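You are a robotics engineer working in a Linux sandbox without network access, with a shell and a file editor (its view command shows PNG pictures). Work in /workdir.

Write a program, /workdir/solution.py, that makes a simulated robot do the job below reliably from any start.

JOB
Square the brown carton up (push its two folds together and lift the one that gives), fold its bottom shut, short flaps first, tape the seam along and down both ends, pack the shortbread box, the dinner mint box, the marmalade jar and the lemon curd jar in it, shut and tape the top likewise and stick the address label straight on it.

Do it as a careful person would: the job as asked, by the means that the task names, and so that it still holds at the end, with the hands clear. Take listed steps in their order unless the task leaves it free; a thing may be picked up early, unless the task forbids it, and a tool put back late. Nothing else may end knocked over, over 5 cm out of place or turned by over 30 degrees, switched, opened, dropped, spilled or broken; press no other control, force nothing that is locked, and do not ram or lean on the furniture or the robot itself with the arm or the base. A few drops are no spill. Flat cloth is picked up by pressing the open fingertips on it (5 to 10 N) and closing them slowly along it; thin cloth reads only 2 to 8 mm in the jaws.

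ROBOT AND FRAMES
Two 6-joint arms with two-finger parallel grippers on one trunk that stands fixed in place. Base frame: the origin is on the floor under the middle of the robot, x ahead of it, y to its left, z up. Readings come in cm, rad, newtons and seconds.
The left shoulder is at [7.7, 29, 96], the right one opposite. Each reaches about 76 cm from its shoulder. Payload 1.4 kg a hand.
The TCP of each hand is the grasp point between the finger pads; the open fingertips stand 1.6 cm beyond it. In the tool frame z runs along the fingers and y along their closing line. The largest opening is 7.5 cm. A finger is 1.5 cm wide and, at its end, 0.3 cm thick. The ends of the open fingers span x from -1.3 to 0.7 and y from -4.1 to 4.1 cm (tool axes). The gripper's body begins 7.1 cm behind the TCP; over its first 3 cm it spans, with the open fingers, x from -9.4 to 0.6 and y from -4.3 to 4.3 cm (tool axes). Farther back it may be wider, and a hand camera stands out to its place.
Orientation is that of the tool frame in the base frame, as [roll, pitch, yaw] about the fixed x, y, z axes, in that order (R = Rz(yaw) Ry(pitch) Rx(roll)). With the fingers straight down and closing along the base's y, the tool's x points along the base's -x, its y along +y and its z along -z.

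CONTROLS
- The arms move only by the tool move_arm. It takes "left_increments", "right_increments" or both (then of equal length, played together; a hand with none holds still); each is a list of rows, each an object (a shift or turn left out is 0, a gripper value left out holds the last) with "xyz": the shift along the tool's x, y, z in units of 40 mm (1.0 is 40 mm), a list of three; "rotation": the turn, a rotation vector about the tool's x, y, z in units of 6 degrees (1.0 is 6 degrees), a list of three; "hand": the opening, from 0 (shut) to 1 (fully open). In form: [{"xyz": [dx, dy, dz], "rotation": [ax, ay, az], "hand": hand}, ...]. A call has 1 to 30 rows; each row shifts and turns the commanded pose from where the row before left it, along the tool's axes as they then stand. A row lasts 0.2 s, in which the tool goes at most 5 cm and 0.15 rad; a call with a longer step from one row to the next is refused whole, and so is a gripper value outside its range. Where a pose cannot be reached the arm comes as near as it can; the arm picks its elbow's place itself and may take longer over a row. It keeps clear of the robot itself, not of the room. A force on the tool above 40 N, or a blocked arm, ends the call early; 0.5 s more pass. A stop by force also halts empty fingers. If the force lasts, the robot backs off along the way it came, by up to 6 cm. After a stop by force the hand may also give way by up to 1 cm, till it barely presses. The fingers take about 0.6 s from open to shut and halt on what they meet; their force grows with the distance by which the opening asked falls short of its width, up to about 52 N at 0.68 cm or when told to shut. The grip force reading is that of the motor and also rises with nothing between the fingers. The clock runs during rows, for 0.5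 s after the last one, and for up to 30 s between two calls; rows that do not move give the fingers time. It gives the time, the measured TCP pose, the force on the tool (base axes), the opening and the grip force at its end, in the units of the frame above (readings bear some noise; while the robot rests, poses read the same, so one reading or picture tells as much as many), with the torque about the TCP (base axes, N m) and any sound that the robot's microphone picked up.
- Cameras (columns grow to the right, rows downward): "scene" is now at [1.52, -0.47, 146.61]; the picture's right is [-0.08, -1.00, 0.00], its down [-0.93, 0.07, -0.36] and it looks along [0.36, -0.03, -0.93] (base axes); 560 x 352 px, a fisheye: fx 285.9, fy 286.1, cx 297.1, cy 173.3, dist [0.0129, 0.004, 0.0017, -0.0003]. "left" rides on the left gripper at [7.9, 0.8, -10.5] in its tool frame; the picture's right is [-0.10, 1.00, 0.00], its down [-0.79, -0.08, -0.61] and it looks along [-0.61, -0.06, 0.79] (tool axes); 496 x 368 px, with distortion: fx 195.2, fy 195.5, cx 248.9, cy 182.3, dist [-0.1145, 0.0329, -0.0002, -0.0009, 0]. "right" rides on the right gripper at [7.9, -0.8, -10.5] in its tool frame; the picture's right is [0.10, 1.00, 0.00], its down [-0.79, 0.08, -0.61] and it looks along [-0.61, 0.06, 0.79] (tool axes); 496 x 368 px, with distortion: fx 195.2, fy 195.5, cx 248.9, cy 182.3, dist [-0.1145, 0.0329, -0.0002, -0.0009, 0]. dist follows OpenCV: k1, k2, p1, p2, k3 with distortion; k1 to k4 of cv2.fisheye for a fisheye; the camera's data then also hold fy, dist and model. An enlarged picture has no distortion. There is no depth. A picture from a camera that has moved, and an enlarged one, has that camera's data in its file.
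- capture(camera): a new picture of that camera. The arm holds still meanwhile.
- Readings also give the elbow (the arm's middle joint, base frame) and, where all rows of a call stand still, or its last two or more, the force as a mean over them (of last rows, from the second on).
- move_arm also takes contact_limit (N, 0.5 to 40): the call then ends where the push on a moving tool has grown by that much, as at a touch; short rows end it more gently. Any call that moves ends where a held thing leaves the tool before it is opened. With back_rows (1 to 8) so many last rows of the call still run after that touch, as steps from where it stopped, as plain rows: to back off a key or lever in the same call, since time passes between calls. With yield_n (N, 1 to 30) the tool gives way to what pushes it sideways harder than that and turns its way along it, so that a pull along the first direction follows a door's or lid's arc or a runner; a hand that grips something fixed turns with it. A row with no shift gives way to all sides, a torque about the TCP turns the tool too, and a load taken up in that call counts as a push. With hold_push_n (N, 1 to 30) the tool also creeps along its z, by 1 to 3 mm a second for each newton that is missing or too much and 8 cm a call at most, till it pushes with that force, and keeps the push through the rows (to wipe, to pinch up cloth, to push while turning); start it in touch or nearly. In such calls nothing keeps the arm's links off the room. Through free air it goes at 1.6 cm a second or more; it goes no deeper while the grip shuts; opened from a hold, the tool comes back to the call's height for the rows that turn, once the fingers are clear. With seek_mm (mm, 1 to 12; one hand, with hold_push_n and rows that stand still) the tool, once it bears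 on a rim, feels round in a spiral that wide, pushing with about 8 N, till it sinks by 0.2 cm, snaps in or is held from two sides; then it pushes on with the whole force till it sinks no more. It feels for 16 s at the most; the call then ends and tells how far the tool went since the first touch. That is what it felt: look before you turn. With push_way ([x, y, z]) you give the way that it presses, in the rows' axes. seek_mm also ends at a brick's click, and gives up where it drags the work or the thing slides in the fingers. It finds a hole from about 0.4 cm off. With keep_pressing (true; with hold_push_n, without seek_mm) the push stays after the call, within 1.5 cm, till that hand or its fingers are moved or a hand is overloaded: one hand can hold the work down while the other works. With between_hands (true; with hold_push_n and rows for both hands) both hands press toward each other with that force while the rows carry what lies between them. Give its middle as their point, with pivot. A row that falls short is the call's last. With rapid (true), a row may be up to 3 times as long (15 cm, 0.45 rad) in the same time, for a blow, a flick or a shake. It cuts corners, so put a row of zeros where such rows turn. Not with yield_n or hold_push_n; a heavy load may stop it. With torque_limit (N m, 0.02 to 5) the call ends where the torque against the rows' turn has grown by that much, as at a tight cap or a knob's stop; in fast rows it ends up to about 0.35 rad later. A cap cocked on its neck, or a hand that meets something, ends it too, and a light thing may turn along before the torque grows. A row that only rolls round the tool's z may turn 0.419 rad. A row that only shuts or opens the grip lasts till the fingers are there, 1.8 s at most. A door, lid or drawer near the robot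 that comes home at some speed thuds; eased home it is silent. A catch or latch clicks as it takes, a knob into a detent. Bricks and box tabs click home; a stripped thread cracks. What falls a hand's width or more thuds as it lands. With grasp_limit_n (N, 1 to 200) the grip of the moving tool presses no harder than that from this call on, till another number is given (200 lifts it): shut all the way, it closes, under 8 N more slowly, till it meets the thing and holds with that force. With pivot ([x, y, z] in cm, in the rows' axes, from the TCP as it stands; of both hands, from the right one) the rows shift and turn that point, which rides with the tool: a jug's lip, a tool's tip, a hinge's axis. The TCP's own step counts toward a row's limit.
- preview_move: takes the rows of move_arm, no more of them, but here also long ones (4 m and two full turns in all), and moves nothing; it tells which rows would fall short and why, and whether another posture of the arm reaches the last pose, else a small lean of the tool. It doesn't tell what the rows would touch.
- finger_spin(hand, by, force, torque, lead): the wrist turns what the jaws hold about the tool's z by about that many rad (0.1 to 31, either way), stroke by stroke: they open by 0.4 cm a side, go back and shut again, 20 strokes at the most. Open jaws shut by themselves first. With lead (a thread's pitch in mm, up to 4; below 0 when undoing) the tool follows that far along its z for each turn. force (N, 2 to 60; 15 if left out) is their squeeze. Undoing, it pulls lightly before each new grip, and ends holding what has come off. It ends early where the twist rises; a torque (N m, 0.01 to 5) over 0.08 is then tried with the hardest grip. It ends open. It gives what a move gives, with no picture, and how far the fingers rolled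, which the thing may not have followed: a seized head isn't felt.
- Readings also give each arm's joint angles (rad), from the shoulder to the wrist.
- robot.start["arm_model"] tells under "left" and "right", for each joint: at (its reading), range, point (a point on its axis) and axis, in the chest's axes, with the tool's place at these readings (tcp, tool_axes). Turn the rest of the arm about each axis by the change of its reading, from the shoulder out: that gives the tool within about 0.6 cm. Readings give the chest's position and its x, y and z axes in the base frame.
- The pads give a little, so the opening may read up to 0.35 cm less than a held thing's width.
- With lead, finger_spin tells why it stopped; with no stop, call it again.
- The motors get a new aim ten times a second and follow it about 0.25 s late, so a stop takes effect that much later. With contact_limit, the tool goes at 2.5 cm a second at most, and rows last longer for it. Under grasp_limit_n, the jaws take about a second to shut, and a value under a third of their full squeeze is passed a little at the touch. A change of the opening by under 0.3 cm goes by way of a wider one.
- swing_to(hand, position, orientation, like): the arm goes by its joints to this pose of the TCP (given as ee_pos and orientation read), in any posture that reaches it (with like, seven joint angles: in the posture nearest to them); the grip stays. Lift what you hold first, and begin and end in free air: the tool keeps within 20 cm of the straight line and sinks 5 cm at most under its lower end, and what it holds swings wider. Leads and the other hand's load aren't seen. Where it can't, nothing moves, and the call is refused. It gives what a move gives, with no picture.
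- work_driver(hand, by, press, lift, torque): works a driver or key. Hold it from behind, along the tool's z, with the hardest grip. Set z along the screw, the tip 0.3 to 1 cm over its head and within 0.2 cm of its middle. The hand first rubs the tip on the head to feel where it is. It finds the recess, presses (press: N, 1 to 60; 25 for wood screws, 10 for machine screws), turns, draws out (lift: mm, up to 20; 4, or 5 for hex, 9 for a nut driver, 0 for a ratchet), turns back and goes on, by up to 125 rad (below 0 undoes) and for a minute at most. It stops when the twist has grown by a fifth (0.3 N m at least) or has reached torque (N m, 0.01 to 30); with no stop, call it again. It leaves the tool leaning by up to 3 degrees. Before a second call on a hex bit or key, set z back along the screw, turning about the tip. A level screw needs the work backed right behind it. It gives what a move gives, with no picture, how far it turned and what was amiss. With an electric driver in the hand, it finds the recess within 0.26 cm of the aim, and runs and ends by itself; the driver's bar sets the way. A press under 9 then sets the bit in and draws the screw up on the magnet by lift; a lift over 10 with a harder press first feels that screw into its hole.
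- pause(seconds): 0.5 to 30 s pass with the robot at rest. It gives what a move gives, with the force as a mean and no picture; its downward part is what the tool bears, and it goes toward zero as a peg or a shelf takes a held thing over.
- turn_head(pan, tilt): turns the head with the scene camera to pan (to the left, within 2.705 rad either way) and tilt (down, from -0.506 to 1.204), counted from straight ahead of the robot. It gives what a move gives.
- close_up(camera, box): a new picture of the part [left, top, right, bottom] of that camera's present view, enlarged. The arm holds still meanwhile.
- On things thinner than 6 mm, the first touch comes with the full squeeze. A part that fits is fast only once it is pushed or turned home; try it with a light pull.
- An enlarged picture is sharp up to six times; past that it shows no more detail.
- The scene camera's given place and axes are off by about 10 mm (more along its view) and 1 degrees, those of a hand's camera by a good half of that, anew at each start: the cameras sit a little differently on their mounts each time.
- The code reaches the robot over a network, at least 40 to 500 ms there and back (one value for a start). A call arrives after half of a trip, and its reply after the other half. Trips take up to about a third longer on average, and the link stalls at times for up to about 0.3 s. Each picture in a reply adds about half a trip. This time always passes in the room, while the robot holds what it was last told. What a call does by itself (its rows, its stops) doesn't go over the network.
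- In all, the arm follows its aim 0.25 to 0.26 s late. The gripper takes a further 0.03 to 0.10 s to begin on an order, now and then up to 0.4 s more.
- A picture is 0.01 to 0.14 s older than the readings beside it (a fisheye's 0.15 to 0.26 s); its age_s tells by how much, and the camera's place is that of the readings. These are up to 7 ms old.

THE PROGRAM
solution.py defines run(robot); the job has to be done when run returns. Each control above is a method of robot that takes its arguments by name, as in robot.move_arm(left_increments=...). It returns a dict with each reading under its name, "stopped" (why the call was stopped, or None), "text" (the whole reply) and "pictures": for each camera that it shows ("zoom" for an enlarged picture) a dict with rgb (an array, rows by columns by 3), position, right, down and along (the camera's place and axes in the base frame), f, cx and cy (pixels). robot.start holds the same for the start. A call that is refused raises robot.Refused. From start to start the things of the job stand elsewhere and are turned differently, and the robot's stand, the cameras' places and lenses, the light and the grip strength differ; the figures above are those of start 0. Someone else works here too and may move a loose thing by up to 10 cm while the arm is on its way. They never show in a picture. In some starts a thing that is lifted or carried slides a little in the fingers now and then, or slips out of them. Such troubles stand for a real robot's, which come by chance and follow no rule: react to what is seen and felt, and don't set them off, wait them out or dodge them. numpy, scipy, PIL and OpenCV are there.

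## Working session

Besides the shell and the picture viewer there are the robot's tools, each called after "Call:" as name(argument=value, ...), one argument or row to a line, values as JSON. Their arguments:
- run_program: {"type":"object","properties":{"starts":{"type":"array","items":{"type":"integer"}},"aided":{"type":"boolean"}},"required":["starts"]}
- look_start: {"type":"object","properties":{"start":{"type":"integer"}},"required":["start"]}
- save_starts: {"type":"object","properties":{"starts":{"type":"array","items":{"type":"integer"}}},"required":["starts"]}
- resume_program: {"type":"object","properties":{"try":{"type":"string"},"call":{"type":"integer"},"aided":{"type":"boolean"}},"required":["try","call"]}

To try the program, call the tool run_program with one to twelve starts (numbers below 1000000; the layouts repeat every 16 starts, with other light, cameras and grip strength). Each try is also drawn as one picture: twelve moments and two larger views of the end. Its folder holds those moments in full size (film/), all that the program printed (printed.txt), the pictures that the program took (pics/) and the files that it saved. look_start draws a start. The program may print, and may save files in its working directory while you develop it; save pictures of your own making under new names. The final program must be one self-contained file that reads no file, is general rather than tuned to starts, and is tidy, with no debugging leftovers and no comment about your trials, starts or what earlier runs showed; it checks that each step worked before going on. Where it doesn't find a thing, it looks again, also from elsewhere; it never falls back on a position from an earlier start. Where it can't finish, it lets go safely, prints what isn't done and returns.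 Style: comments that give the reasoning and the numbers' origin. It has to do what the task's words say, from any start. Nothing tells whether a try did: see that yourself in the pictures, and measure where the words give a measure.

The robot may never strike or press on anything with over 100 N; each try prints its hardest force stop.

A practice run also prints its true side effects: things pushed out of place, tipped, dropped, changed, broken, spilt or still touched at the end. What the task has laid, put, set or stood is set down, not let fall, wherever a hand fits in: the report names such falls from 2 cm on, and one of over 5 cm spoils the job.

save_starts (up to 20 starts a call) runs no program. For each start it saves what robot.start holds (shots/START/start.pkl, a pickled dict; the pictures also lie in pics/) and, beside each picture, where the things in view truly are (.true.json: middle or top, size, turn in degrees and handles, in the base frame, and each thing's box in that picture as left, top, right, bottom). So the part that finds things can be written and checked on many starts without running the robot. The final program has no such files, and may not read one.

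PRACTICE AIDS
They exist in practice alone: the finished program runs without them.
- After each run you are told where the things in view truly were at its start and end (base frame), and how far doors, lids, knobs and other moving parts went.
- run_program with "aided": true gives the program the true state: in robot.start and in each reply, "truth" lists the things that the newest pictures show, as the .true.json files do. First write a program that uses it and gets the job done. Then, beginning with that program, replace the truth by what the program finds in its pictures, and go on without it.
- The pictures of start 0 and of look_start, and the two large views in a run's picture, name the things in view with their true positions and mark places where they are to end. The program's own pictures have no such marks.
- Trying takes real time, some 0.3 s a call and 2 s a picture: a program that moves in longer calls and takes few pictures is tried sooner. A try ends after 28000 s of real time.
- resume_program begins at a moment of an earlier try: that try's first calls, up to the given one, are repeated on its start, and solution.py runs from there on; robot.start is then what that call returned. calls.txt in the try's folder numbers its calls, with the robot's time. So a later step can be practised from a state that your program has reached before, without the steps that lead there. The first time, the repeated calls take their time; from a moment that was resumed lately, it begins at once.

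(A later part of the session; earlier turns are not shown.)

```bash
cd /workdir; wc -l s3/*.py; cat tools/mk3.sh; cat s3/a_geom.py s3/dev.py
```

```text
    85 s3/a_geom.py
   185 s3/b_kin.py
   170 s3/c_motion.py
   117 s3/d_things.py
    56 s3/dev.py
   206 s3/e_1see.py
   193 s3/e_2eye.py
    64 s3/e_truth.py
   369 s3/f_job.py
    71 s3/g_1flaps.py
   186 s3/g_2tape.py
   183 s3/g_3pack.py
    71 s3/g_4label.py
     7 s3/run.py
  1963 total
#!/bin/bash
cd /workdir; cat s3/a_geom.py s3/b_kin.py s3/c_motion.py s3/d_things.py s3/dev.py s3/${EYE:-e_truth}.py s3/f_job.py s3/g_*.py s3/run.py 2>/dev/null > solution.py; python3 -m py_compile solution.py
import math
from itertools import product

import cv2
import numpy as np
from scipy.optimize import least_squares

# ---------------------------------------------------------------- geometry
# Lengths are in cm and forces in N. Angles are in degrees, except for joints.

X, Y, Z = np.eye(3)
I3 = np.eye(3)
ZERO = np.zeros(3)
norm = np.linalg.norm


def V(*a):
    return np.array(a, float)


def unit(v):
    return v / norm(v)


def cross(a, b):
    return V(a[1] * b[2] - a[2] * b[1], a[2] * b[0] - a[0] * b[2], a[0] * b[1] - a[1] * b[0])


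def sin(a):
    return math.sin(math.radians(a))


def cos(a):
    return math.cos(math.radians(a))


def wrap(a, period=360):
    return (a + period / 2) % period - period / 2


def heading(a):
    """The level direction at azimuth a."""
    return V(cos(a), sin(a), 0)


def azimuth(v):
    return math.degrees(math.atan2(v[1], v[0]))


def rmat(v):
    """Rotation vector (rad) to matrix."""
    return cv2.Rodrigues(np.array(v, float))[0]


def rvec(R):
    """Matrix to rotation vector (rad), exact for small turns too."""
    v = V(R[2, 1] - R[1, 2], R[0, 2] - R[2, 0], R[1, 0] - R[0, 1]) / 2
    s, c = norm(v), (np.trace(R) - 1) / 2
    if c < -0.99:
        return cv2.Rodrigues(R)[0].ravel()
    return v * (math.atan2(s, c) / s if s > 1e-9 else 1.0)


def rot(axis, a):
    return rmat(unit(axis) * math.radians(a))


def frame(z, x):
    """The axes with the given z, and x as near the given one as can be."""
    z = unit(z)
    x = unit(x - z * (x @ z))
    return np.column_stack([x, cross(z, x), z])


DOWN = frame(-Z, -X)


class Failed(Exception):
    """A step could not be done."""



def expect(ok, otherwise):
    if not ok:
        raise Failed(otherwise)


# ---------------------------------------------------------------- dev only
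import pickle, builtins, glob, time, os, json
np.set_printoptions(precision=1,suppress=True,linewidth=220,legacy='1.25')
_LOG=None; DRY=bool(os.environ.get('DRY'))
def note(*a):
    global _LOG
    if _LOG is None: _LOG=open('log.txt','w')
    builtins.print(*[round(x,2) if isinstance(x,float) else x for x in a],file=_LOG,flush=True)
class Count:
    def __init__(s,r): s._r=r; s.calls=0; s.start=r.start; s.Refused=r.Refused; s.truth={t['name']:t for t in r.start.get('truth',[])}; s.now=dict(s.truth); s.shots=[]
    def __getattr__(s,k):
        if k.startswith('_'): raise AttributeError(k)
        f=getattr(s._r,k)
        def g(**a):
            s.calls+=1; r=f(**a)
            if 'truth' in r: s.now={t['name']:t for t in r['truth']}; s.truth.update(s.now)
            if r.get('stopped'): note('STOP',s.calls,r['stopped'][:110])
            if r.get('heard'): note('  heard',s.calls,r['heard'])
            for l in r.get('text','').split('\n'):
                if 'short by' in l or 'out of reach' in l: note('  !!',s.calls,l[:250])
            return r
        return g
def _dump(o): return {k:(('obj',type(x).__name__,_dump(x)) if type(x).__module__==__name__ and not isinstance(x,Count) and k!='b' else _plain(x)) for k,x in o.__dict__.items() if k not in('robot','b','room','eye')}
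def _plain(x): return x
def _load(o,d):
    for k,x in d.items():
        if isinstance(x,tuple) and len(x)==3 and isinstance(x[0],str) and x[0]=='obj': v=globals()[x[1]].__new__(globals()[x[1]]); _load(v,x[2]); x=v
        o.__dict__[k]=x
def save(j,name):
    r=j.b.robot; pickle.dump((r.calls,r.truth,r.now,_dump(j),_dump(j.b),_dump(j.eye),j.room.blocks),open(f'ck_{name}.pkl','wb')); note('== ckpt',name,'call',r.calls,'t',j.b.last['time'])
def restore(robot,run,name):
    n,tr,now,dj,db,de,bl=pickle.load(open(glob.glob(f'/workdir/runs/{run}*/ck_{name}.pkl')[0],'rb'))
    r=Count(robot); r.calls=n; r.truth=tr; r.now=now
    if os.environ.get('DRY'): robot.st=dict(db['last'])
    r.start=db['last']; j=Job(r); _load(j,dj); _load(j.b,db); _load(j.eye,de); j.room.blocks=bl; return j
def state(b):
    t=b.robot.now; g=lambda k:t.get('brown carton '+k,{}).get('now',np.nan); c=t.get('brown carton',{})
    return f"| C{c.get('centre')} y{c.get('yaw')} t{c.get('tilt')} wall {g('left wall'):.0f} bot "+' '.join(f"{g(k+' bottom flap'):.0f}" for k in('left','right','front','back'))+' top '+' '.join(f"{g(k+' top flap'):.0f}" for k in('left','right','front','back'))
def whois(b,h,q,gap,**k):
    s=spheres(h,q,gap,b.load[h]); best=[]
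    for n in b.room.blocks:
        if n.startswith(tuple(k.get('ignore',()))): continue
        r=Room(); r.blocks={n:b.room.blocks[n]}; d=r.gauge(k.get('touch',()))(s); best.append((round(d.min(),1),n,int(d.argmin())))
    o=OTHER[h]; t=spheres(o,k.get('other',b.joints(o)),b.gap(o),b.load[o]); d=norm(s[:,None,:3]-t[:,:3],axis=2)-t[:,3]-s[:,3:]
    best.append((round(d.min(),1),'arm',int(np.unravel_index(d.argmin(),d.shape)[0])))
    return sorted(best,key=lambda x:x[0])[:2]
def dproject(c,P):
    d=np.atleast_2d(P)-c['position']; x,y,z=d@c['right'],d@c['down'],d@c['along']; k=c.get('dist')
    r=np.hypot(x,y)+1e-12; t=np.arctan2(r,z); s=t*(1+k[0]*t**2+k[1]*t**4+k[2]*t**6+k[3]*t**8)/r
    return np.column_stack([c['cx']+c['f']*x*s,c['cy']+c['fy']*y*s])[0]
if DRY:
    def expect(ok,why):
        if not ok: note('  (dry)',why)
    def pressing(h,q,*a,**k): return q
```

```bash
cd /workdir; cat s3/b_kin.py s3/d_things.py
```

```text
# ---------------------------------------------------------------- the arms' model
# Link lengths and joint ranges are those of robot.start["arm_model"]. Its third
# joint is fixed, which leaves six: pan, three pitches, wrist yaw and roll.

SIDE = {'left': 1, 'right': -1}
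OTHER = {'left': 'right', 'right': 'left'}
LOW = V(-2.583, -1.536, 0.035, -1.536, 0.035, -2.059)
HIGH = V(3.019, 2.059, 3.054, 1.536, 3.107, 2.059)
UPPER, FORE, CRANK = 26.4, math.hypot(24.5, 6), math.atan2(6, 24.5)
WRIST = V(-4.4, 0, -16.63)          # where the yaw and roll axes meet, in tool axes
SPRING = V(80, 80, 80, 10, 10, 10)  # N m per rad by which a joint lags its command
TIP = V(0, 0, 1.5)
# On the fingers' sloping edge, which is level when they tilt by 40 degrees: a point 4 cm from
# the tip, and the point midway between tip and heel.
FINGER_EDGE, FINGER_BAR = V(-3.2, 0, -1.4), V(-5.05, 0, -2.05)


def solve(hand, p, R):
    """Joint angles for a TCP pose, and how far each is from its limit (rad, below 0 if past)."""
    s = SIDE[hand]
    w = p + R @ WRIST - V(6, 30 * s, 96)
    pan = math.atan2(w[1], w[0])
    ca, sa = math.cos(pan), math.sin(pan)
    (xx, _, zx), (xy, _, zy), (xz, _, zz) = ca * R[0] + sa * R[1], ca * R[1] - sa * R[0], R[2]
    yaw, pitch = math.asin(max(-1, min(1, zy))), math.atan2(-zx, -zz)
    ct, st, cb, sb = math.cos(pitch), math.sin(pitch), math.cos(yaw), math.sin(yaw)
    roll = math.atan2(-(st * sb * xx + cb * xy + ct * sb * xz), st * xz - ct * xx)
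    r, h = math.hypot(w[0], w[1]) - 2 + 7.4 * st, w[2] + 7.4 * ct
    d = math.hypot(r, h)
    bend = math.acos(max(-1, min(1, (d * d - UPPER ** 2 - FORE ** 2) / (2 * UPPER * FORE))))
    lift = math.atan2(r, h) - math.atan2(FORE * math.sin(bend), UPPER + FORE * math.cos(bend))
    elbow = bend + CRANK
    wrist = (pitch - lift - elbow) % (2 * math.pi) - math.pi
    q = V(-s * pan, lift, elbow, wrist, math.pi / 2 + s * yaw, s * roll)
    slack = np.minimum(q - LOW, HIGH - q)
    slack[2] = min(HIGH[2] - elbow, (UPPER + FORE - d) / 8)  # the straight elbow is a limit too
    return q, slack


def links(hand, q):
    """Shoulder, elbow and wrist-pitch points, the last link's axes, and the TCP pose."""
    s = SIDE[hand]
    R = rmat((0, 0, -s * q[0]))
    shoulder = V(6, 30 * s, 96) + 2 * R[:, 0]
    elbow = shoulder + UPPER * (R @ V(math.sin(q[1]), 0, math.cos(q[1])))
    knuckle = elbow + R @ rmat((0, q[1] + q[2] - math.pi / 2, 0)) @ V(24.5, 0, 6)
    link = R @ rmat((0, q[1] + q[2] + q[3] - math.pi, 0))
    R = link @ rmat((s * (q[4] - math.pi / 2), 0, 0)) @ rmat((0, 0, s * q[5])) @ DOWN
    return shoulder, elbow, knuckle, link, knuckle - 7.4 * link[:, 2] - R @ WRIST, R


def tool_pose(hand, q):
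    return links(hand, q)[4:]


def jacobian(hand, q):
    """Tool shift (m) and turn (rad) per rad of each joint."""
    p, R = tool_pose(hand, q)
    moved = [tool_pose(hand, q + 1e-5 * e) for e in np.eye(6)]
    return np.array([np.r_[(p2 - p) / 100, rvec(R2 @ R.T)] for p2, R2 in moved]).T / 1e-5


def deflection(hand, q, force, at=TIP, torque=ZERO):
    """The joints are springs: so far they must be told beyond q to exert a force at a tool point."""
    arm = tool_pose(hand, q)[1] @ at / 100
    return jacobian(hand, q).T @ np.r_[force, torque + cross(arm, force)] / SPRING


# The gripper as spheres (x, y, z, radius) in tool axes. A finger is a triangular plate: its
# edge on the camera's side is straight, the other slopes back to a heel. It thickens outward
# from 0.3 cm at the tip to 2.8 cm at its root.
FINGER_XZ = [(0.4, 1.3), (-0.5, 1.3), (0.3, 0), (-1.5, 0.1), (0.1, -1.4), (-2.4, -1.1), (-1.2, -2.4),
             (-0.2, -3), (-3.5, -2.5), (-2.4, -3.9), (-4.6, -3.9), (-0.6, -4.7), (-6, -5.4),
             (-0.8, -6.2), (-3.2, -6), (-8.1, -6.4)]
FINGER = np.array([(x, r, z, r) for x, z in FINGER_XZ for r in [0.15 + 0.16 * (1.6 - z)]])
PALM = np.array([(x, y, -8.3, 1.3) for x in (-8.2, -5.7, -3.1, -0.6) for y in (-3.1, -1, 1, 3.1)]
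                + [(-4.4, 0, z, 3) for z in (-10.8, -13, -15)]
                + [(x, 0, -12, 0.7) for x in (-0.5, 1, 2.5, 4, 5.5)] + [(8.3, 0, -11.6, 2.1)])
N_FINGER = 2 * len(FINGER)


def spheres(hand, q, gap, load=None):
    """The whole arm as spheres in the base frame, the fingers first."""
    shoulder, elbow, knuckle, link, p, R = links(hand, q)
    finger = FINGER + (0, gap / 2, 0, 0)
    tool = np.vstack([finger, finger * (1, -1, 1, 1), PALM] + ([] if load is None else [load]))
    tool[:, :3] = p + tool[:, :3] @ R.T
    wrist = knuckle + np.array([(0, 0, 0), (0, 0, -5), (3.5, 0, -5), (6.5, 0, -5)]) @ link.T
    fore = elbow + np.outer(np.linspace(0, 0.85, 7), knuckle - elbow)
    upper = shoulder + np.outer(np.linspace(0.4, 0.85, 4), elbow - shoulder)
    return np.vstack([tool, np.c_[np.vstack([wrist, fore, upper]), np.full(15, 4.0)]])


class Room:
    """Named blocks (middle, axes, size) that the arms keep clear of."""

    def __init__(self):
        # The robot's own deck and the pole that carries its head.
        self.blocks = {'deck': (V(4.5, 0, 84), I3, V(24, 86, 10)), 'pole': (V(-4, 0, 120), I3, V(6, 6, 70))}

    def put(self, name, middle, axes, size):
        self.blocks[name] = (middle, axes, V(*size))

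    def drop(self, prefix):
        self.blocks = {k: v for k, v in self.blocks.items() if not k.startswith(prefix)}

    def gauge(self, touch=(), ignore=(), others=None):
        """A function that gives each sphere's clearance. Fingers may meet the blocks in touch."""
        names = [k for k in self.blocks if not k.startswith(tuple(ignore))]
        middle, axes, size = (np.array([self.blocks[k][i] for k in names]) for i in range(3))
        free = np.array([k.startswith(tuple(touch)) for k in names])

        def clearance(s):
            d = np.abs((s[None, :, :3] - middle[:, None]) @ axes) - size[:, None] / 2
            d = norm(np.maximum(d, 0), axis=2) + np.minimum(d.max(2), 0)
            d[free, :N_FINGER] = 99
            d = d.min(0)
            if others is not None:
                d = np.minimum(d, (norm(s[:, None, :3] - others[:, :3], axis=2) - others[:, 3]).min(1))
            return d - s[:, 3]
        return clearance


def fit_pose(hand, point, at, R0, gauge=None, gap=0.0, weight=I3, room=1.0, spare=0.12, load=None):
    """The joint angles that put the tool point `at` on `point`, turned as near R0 as the joint
    limits (with `spare` rad left) and the obstacles (with `room` cm left) allow. `weight` says
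    how much a turn about each of its rows counts. Also returns the worst shortfall."""
    def state(v):
        R = rmat(v) @ R0
        q, slack = solve(hand, point - R @ at, R)
        short = [10 * np.maximum(0, spare - slack)]
        if gauge:
            short.append(np.maximum(0, room - gauge(spheres(hand, q, gap, load))))
        return q, np.concatenate(short)

    q, short = state(ZERO)
    if short.max() > 0:
        v = least_squares(lambda v: np.r_[weight @ v, 4 * state(v)[1]], ZERO, max_nfev=40, xtol=1e-4).x
        q, short = state(v)
    return q, short.max()


def find_path(hand, q0, q1, gauge, gap, load=None, room=2.0):
    """Way points in joint space from q0 to q1: straight if that is free, else by two random
    trees, shortened afterwards. A sphere that is nearer than `room` to something at either end
    may stay that near."""
    def clear(q):
        return gauge(spheres(hand, q, gap, load))

    c0, c1 = clear(q0), clear(q1)

    def free(q):
        near = [np.where(c < room, c - 0.25, room) + max(0, 6 * norm(q - e) - 2) for c, e in ((c0, q0), (c1, q1))]
        return q[2] > CRANK + 0.2 and np.all(clear(q) >= np.minimum(room, np.minimum(*near)))

    def edge(a, b):
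        n = int(np.abs((b - a) * V(50, 50, 45, 28, 22, 14)).sum() / 2) + 2
        order = sorted(range(1, n), key=lambda k: -(k & -k))
        return all(free(a + (b - a) * k / n) for k in order)

    if edge(q0, q1):
        return [q1]
    rng = np.random.default_rng(0)
    trees = [[[q0]], [[q1]]]
    for k in range(1500):
        mine, theirs = trees[k % 2], trees[1 - k % 2]
        aim = np.clip(q0 + (q1 - q0) * rng.random() + rng.normal(0, 0.25 + k / 1500, 6), LOW + 0.1, HIGH - 0.1)
        branch = min(mine, key=lambda b: norm(b[-1] - aim))
        q = branch[-1] + (aim - branch[-1]) * min(1, rng.uniform(0.15, 0.7) / norm(aim - branch[-1]))
        if not (free(q) and edge(branch[-1], q)):
            continue
        mine.append(branch + [q])
        for meet in sorted(theirs, key=lambda b: norm(b[-1] - q))[:2]:
            if edge(q, meet[-1]):
                path = mine[-1] + meet[::-1]
                path = path[::-1] if k % 2 else path
                for _ in range(40):
                    u, v = sorted(rng.uniform(0, len(path) - 1, 2))
                    a, b = (path[int(w)] + (path[int(w) + 1] - path[int(w)]) * (w % 1) for w in (u, v))
                    if int(u) < int(v) and edge(a, b):
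                        path = path[:int(u) + 1] + [a, b] + path[int(v) + 1:]
                return path[1:]
    raise Failed(f'no free way for the {hand} arm')



# ---------------------------------------------------------------- the things

TABLE = 74.0
LENGTH, WIDTH, HEIGHT = 24.0, 17.0, 10.0  # the carton, between its creases
FLAP, CARD = 8.5, 0.35
PANELS = ('left', 'right', 'far', 'near')
SHUT = dict.fromkeys(PANELS, 90.0)
LYING, ON_FLAPS, ON_BOTTOM = TABLE + 8.8, TABLE + 13.6, TABLE + 5.3  # height of its middle


class Carton:
    """The carton as a tube with a middle, a long axis u (toward its left end) and an axis n toward
    the flaps being worked on. `angle` is that of its corners (0 flat, 90 square). `flaps` are the
    angles of the four flaps at n (0 in line with their walls, 90 shut); `taped` says whether
    those at the other end are shut."""

    def __init__(self, mid, u, n, angle=90.0, flaps=None, taped=False):
        self.mid, self.u, self.n, self.angle, self.taped = mid, u, n, angle, taped
        self.flaps = flaps or dict.fromkeys(PANELS, 0.0)
        self.w = cross(u, n)
        self.across = self.w * sin(angle) - u * cos(angle)  # along the end walls
        self.axes = np.column_stack([u, -self.w, n])

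    def but(self, **changes):
        now = {k: getattr(self, k) for k in ('mid', 'u', 'n', 'angle', 'taped')}
        flaps = {k: changes.pop(k, a) for k, a in self.flaps.items()}
        return Carton(**{**now, 'flaps': flaps, **changes})

    def turned(self, R, mid):
        return self.but(mid=mid, u=R @ self.u, n=R @ self.n)

    def at(self, u=0.0, w=0.0, z=0.0):
        """A point counted from the middle of the rim."""
        return self.mid + self.u * u + self.w * w + self.n * (HEIGHT / 2 + z)

    def wall(self, k):
        """Middle, outward normal and length of a wall."""
        s = 1 if k in ('left', 'far') else -1
        if k in SIDE:
            return self.mid + s * self.u * LENGTH / 2, s * cross(self.n, self.across), WIDTH
        return self.mid + s * self.across * WIDTH / 2, s * self.w, LENGTH

    def out(self, k):
        return self.wall(k)[1]

    def flap(self, k, a):
        """Hinge, direction and outward normal of a flap at angle a. The long flaps hinge 0.4 cm
        higher, so that they lie on the short ones."""
        mid, out, _ = self.wall(k)
        hinge = mid + self.n * (HEIGHT / 2 + (0 if k in SIDE else 0.4))
        return hinge, self.n * cos(a) - out * sin(a), out * cos(a) + self.n * sin(a)

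    def blocks(self):
        """Walls and flaps as thin blocks."""
        found = {}
        for k in PANELS:
            mid, out, length = self.wall(k)
            side, under = cross(self.n, out), 0 if self.taped else FLAP
            found['box wall ' + k] = (mid + out * CARD / 2 - self.n * under / 2, np.column_stack([self.n, side, -out]),
                                      V(HEIGHT + under + 0.3, length + CARD, CARD))
            hinge, along, normal = self.flap(k, self.flaps[k])
            found['box flap ' + k] = (hinge + along * FLAP / 2 + normal * CARD / 2,
                                      np.column_stack([along, side, -normal]),
                                      V(FLAP, length - (0.6 if k in SIDE else 0), CARD))
        if self.taped:
            found['box floor'] = (self.mid - self.n * HEIGHT / 2, self.axes, V(LENGTH, WIDTH, 0.6))
        return found

    def corners(self):
        return np.vstack([corners(*block) for block in self.blocks().values()])

    def edges(self):
        """Points along the edges of its outline, as spheres without size."""
        local = (self.corners() - self.mid) @ self.axes
        steps = np.linspace(local.min(0), local.max(0), 7)
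        rim = [steps[ijk, (0, 1, 2)] for ijk in np.ndindex(7, 7, 7) if sum(k in (0, 6) for k in ijk) > 1]
        return carried(np.c_[rim, np.zeros(len(rim))], self.mid, self.axes)


def corners(mid, axes, size):
    return mid + (np.array([(i, j, k) for i in (-1, 1) for j in (-1, 1) for k in (-1, 1)]) * size / 2) @ axes.T


GOODS = {'shortbread box': V(11, 5, 3.6), 'dinner mint box': V(9, 4.5, 3),
         'marmalade jar': V(5.2, 5.2, 6), 'lemon curd jar': V(5.2, 5.2, 6)}

# The label overhangs its feeder by 2.4 cm; the fingertips take 1.4 cm of that.
LABEL, LABEL_Z, LABEL_PINCH = V(11.4, 7.6), TABLE + 7.5, 4.3

GOODS_WEIGHT = 1.5
# Their places in the carton (along u, along w), in packing order: the jars side by side at the right end.
SLOTS = {'marmalade jar': (-8, 3.5), 'lemon curd jar': (-7.7, -3.5), 'shortbread box': (2, 3.4), 'dinner mint box': (1.1, -3.4)}

# The tape gun's frame has its origin in the roller, x from the handle toward the roller, y toward
# the side of the tape roll, and z up as it lies on its side. Spheres are (x, y, z, radius).
GUN_Z, ROLLER_R, GUN_WEIGHT, GUN_MASS_AT = TABLE + 2.9, 1.25, 4.4, V(-9.6, 4.5, 0)
GUN_MIDDLE, GUN_GRIP = V(-14.1, 5, 0), V(-21, 3.3, -0.5)
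GUN = np.array([(0, 0, z, ROLLER_R) for z in (-1.5, 0, 1.5)] + [(-1.7, 2.2, z, 0.5) for z in (-2, 0, 2)]
               + [(-10.6 + 3.2 * cos(a), 5.7 + 3.2 * sin(a), 0, 2.7) for a in range(0, 360, 45)]
               + [(x, 3.3, 0, 1.4) for x in (-18, -21, -24, -26.5, -28.2)]
               + [(x, 0, -2.5, 0.4) for x in (-4, -8, -12, -16)])


def gun_blocks(roller, R):
    return {'gun body': (roller + R @ V(-7.5, 5, 0), R, V(17.5, 12.5, 5.8)),
            'gun handle': (roller + R @ V(-23, 3.3, 0), R, V(13, 3, 3))}


def carried(balls, origin, R):
    return np.c_[origin + balls[:, :3] @ R.T, balls[:, 3]]

def outline(mid, axes, size):
    """One of the goods as three spheres in a row."""
    return carried(np.array([(k * (size[0] - size[1]) / 2, 0, 0, size[1] / 2) for k in (-1, 0, 1)]), mid, axes)
```

```bash
cd /workdir; cat s3/c_motion.py
```

```text
# ---------------------------------------------------------------- moving

class Stopped(Failed):
    """A move ended early."""


class Arms:
    """Both arms: what they read, what they were last told, and how to move them."""

    def __init__(self, robot):
        self.robot = robot
        self.last = robot.start
        self.room = Room()
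        self.bias = dict.fromkeys(SIDE, ZERO)  # where the fingertips truly are, less where they read
        self.told = {h: self.joints(h) for h in SIDE}
        self.load = {h: None for h in SIDE}  # spheres of what a hand carries, in tool axes

    def pose(self, hand):
        r, p, y = self.last[hand + '_orientation']
        return self.last[hand + '_ee_pos'] + self.bias[hand], rmat(y * Z) @ rmat(p * Y) @ rmat(r * X)

    def correct(self, hand, by):
        """Take note that the hand truly is further on than was thought."""
        p, R = tool_pose(hand, self.told[hand])
        self.bias[hand] = self.bias[hand] + by
        self.told[hand] = solve(hand, p + by, R)[0]

    def point(self, hand, at=TIP):
        p, R = self.pose(hand)
        return p + R @ at

    def joints(self, hand):
        return solve(hand, *self.pose(hand))[0]

    def gap(self, hand):
        return self.last[hand + '_finger_gap']

    def gauge(self, hand, touch=(), ignore=(), other=None):
        """Clearance from the room and from the other arm (as it stands, or at the joints given)."""
        o = OTHER[hand]
        q = self.joints(o) if other is None else other
        return self.room.gauge(touch, ignore, spheres(o, q, self.gap(o), self.load[o]))

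    def move(self, ways, gaps=None, speed=15.0, rest=0, **options):
        """Play joint way points, {hand: [q, ...]}, with the hands in step, at a speed in cm/s.
        `gaps` gives finger openings in cm, {way point: opening}, each set as the hands leave for
        that way point (or after the last). `rest` rows at the end let things settle."""
        poses = {h: [tool_pose(h, self.told[h])] for h in ways}
        here = {h: self.told[h] for h in ways}
        first_row = [0]
        step, turn = min(4.6, speed / 5), min(0.14, max(0.04, speed / 110))
        for k in range(max(len(w) for w in ways.values())):
            there = {h: w[min(k, len(w) - 1)] for h, w in ways.items()}
            n = 1
            while True:
                leg = {h: [tool_pose(h, here[h] + (there[h] - here[h]) * i / n) for i in range(n + 1)] for h in ways}
                worst = max(max(norm(b[0] - a[0]) / step, norm(rvec(a[1].T @ b[1])) / turn)
                            for v in leg.values() for a, b in zip(v, v[1:]))
                if worst <= 1:
                    break
                n = max(n + 1, int(n * worst))
            for h in ways:
                poses[h] += leg[h][1:]
            here = there
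            first_row.append(first_row[-1] + n)
        rows = {}
        for h, v in poses.items():
            v = v + v[-1:] * rest
            rows[h] = [{'xyz': (R.T @ (p2 - p) / 4).tolist(), 'rotation': (np.degrees(rvec(R.T @ R2)) / 6).tolist()}
                       for (p, R), (p2, R2) in zip(v, v[1:])]
            for k, gap in (gaps or {}).items():
                rows[h][first_row[k]]['hand'] = min(1.0, (gap[h] if isinstance(gap, dict) else gap) / 7.5)
        for i in range(0, len(rows[h]), 30):
            self.last = self.robot.move_arm(**{h + '_increments': r[i:i + 30] for h, r in rows.items()}, **options)
            if self.last['stopped'] or 'short by' in self.last['text'] or 'out of reach' in self.last['text']:
                # After a stop the robot aims both arms at where they stand.
                for h in SIDE if self.last['stopped'] else ways:
                    self.told[h] = self.joints(h)
                raise Stopped(self.last['stopped'] or 'a pose is out of reach')
        self.told.update(here)

    def grip(self, hand, gap, **options):
        self.move({hand: [self.told[hand]]}, {0: gap}, rest=2, **options)

    def shift(self, shifts, **options):
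        """Move hands straight on, {hand: vector}, from where they stand, which lets off any push."""
        self.move({h: line(h, self.joints(h), by) for h, by in shifts.items()}, **options)

    def feel(self, starts, way, far, step=0.4):
        """From postures {hand: q}, step each hand along a direction till it lags: it has met something.
        The force reading is too coarse for a light touch, but the joints give, and that shows."""
        self.move({h: [offset(h, q, -way * step), q] for h, q in starts.items()}, speed=8)
        origin = {h: self.point(h) @ way for h in starts}
        for k in range(1, int(far / step) + 1):
            self.move({h: [offset(h, starts[h], way * step * k)] for h in origin}, speed=5)
            note('   feel', k, [round(step * k - self.point(h) @ way + o, 2) for h, o in origin.items()])
            origin = {h: o for h, o in origin.items() if step * k - (self.point(h) @ way - o) < 0.5}
            if not origin:
                return
        expect(False, 'nothing was felt where it should be')

    def travel(self, goals, gap=None, touch=(), ignore=(), speed=23.0):
        """Go to postures, {hand: q}, round whatever is in the way. Fingers that are to narrow do
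        so at the start; those that are to widen do so at the end."""
        def path(h, other):
            return find_path(h, self.told[h], goals[h], self.gauge(h, touch, ignore, other), self.gap(h), self.load[h])

        def go(ways):
            if gap is None:
                return self.move(ways, None, speed)
            last = gap if isinstance(gap, dict) else dict.fromkeys(ways, gap)
            first = {h: min(last[h], self.gap(h)) for h in ways}
            self.move(ways, {0: first, max(len(w) for w in ways.values()): last}, speed,
                      rest=1 + 2 * any(last[h] > first[h] + 0.5 for h in ways))

        if len(goals) == 2:
            ways = {h: path(h, goals[OTHER[h]]) for h in goals}
            if self.apart(ways):
                return go(ways)
        # One at a time, first the hand whose goal is further from the other arm.
        for h in sorted(goals, key=lambda h: -self.gauge(h, ignore=tuple(self.room.blocks)[1:])(
                spheres(h, goals[h], self.gap(h))).min()):
            go({h: path(h, None)})

    def apart(self, ways):
        """Whether the arms stay 3.5 cm apart when both ways are played in step."""
        for k in np.arange(0, max(len(w) for w in ways.values()), 0.1):
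            a, b = (spheres(h, w[0] + (w[1] - w[0]) * (k % 1), self.gap(h), self.load[h]) for h in ways
                    for w in [([self.told[h]] + ways[h] + ways[h][-1:] * 99)[int(k):]])
            if (norm(a[:, None, :3] - b[:, :3], axis=2) - a[:, 3:] - b[:, 3]).min() < 3.5:
                return False
        return True


def reach(hand, p, R, at=ZERO):
    """Joints for a pose of a tool point, leaning the tool where a joint would hit its limit."""
    q, short = fit_pose(hand, p + R @ (TIP - at), TIP, R, spare=0.05)
    if short > 0.3:
        raise Failed(f'the {hand} arm cannot reach {np.round(p)}')
    return q


def offset(hand, q, by):
    p, R = tool_pose(hand, q)
    return reach(hand, p + by, R)


def line(hand, q, by):
    """Way points that take the tool straight on from the pose at q."""
    n = int(norm(by) / 3) + 1
    return [offset(hand, q, by * k / n) for k in range(1, n + 1)]


def camera_in(way, tilt):
    """Fingers tilted from straight down toward a level direction, the camera on that side."""
    return frame(way * sin(tilt) - Z * cos(tilt), way * cos(tilt) + Z * sin(tilt))


def camera_out(way, tilt):
    """The same with the camera on the other side."""
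    return camera_in(way, tilt) @ rot(Z, 180)


def pressing(hand, q, force, at=TIP, torque=ZERO):
    """The command that holds the arm at q while it exerts a force."""
    q = np.clip(q + deflection(hand, q, force, at, torque), LOW + 0.03, HIGH - 0.03)
    q[2] = max(q[2], CRANK + 0.12)
    return q
```

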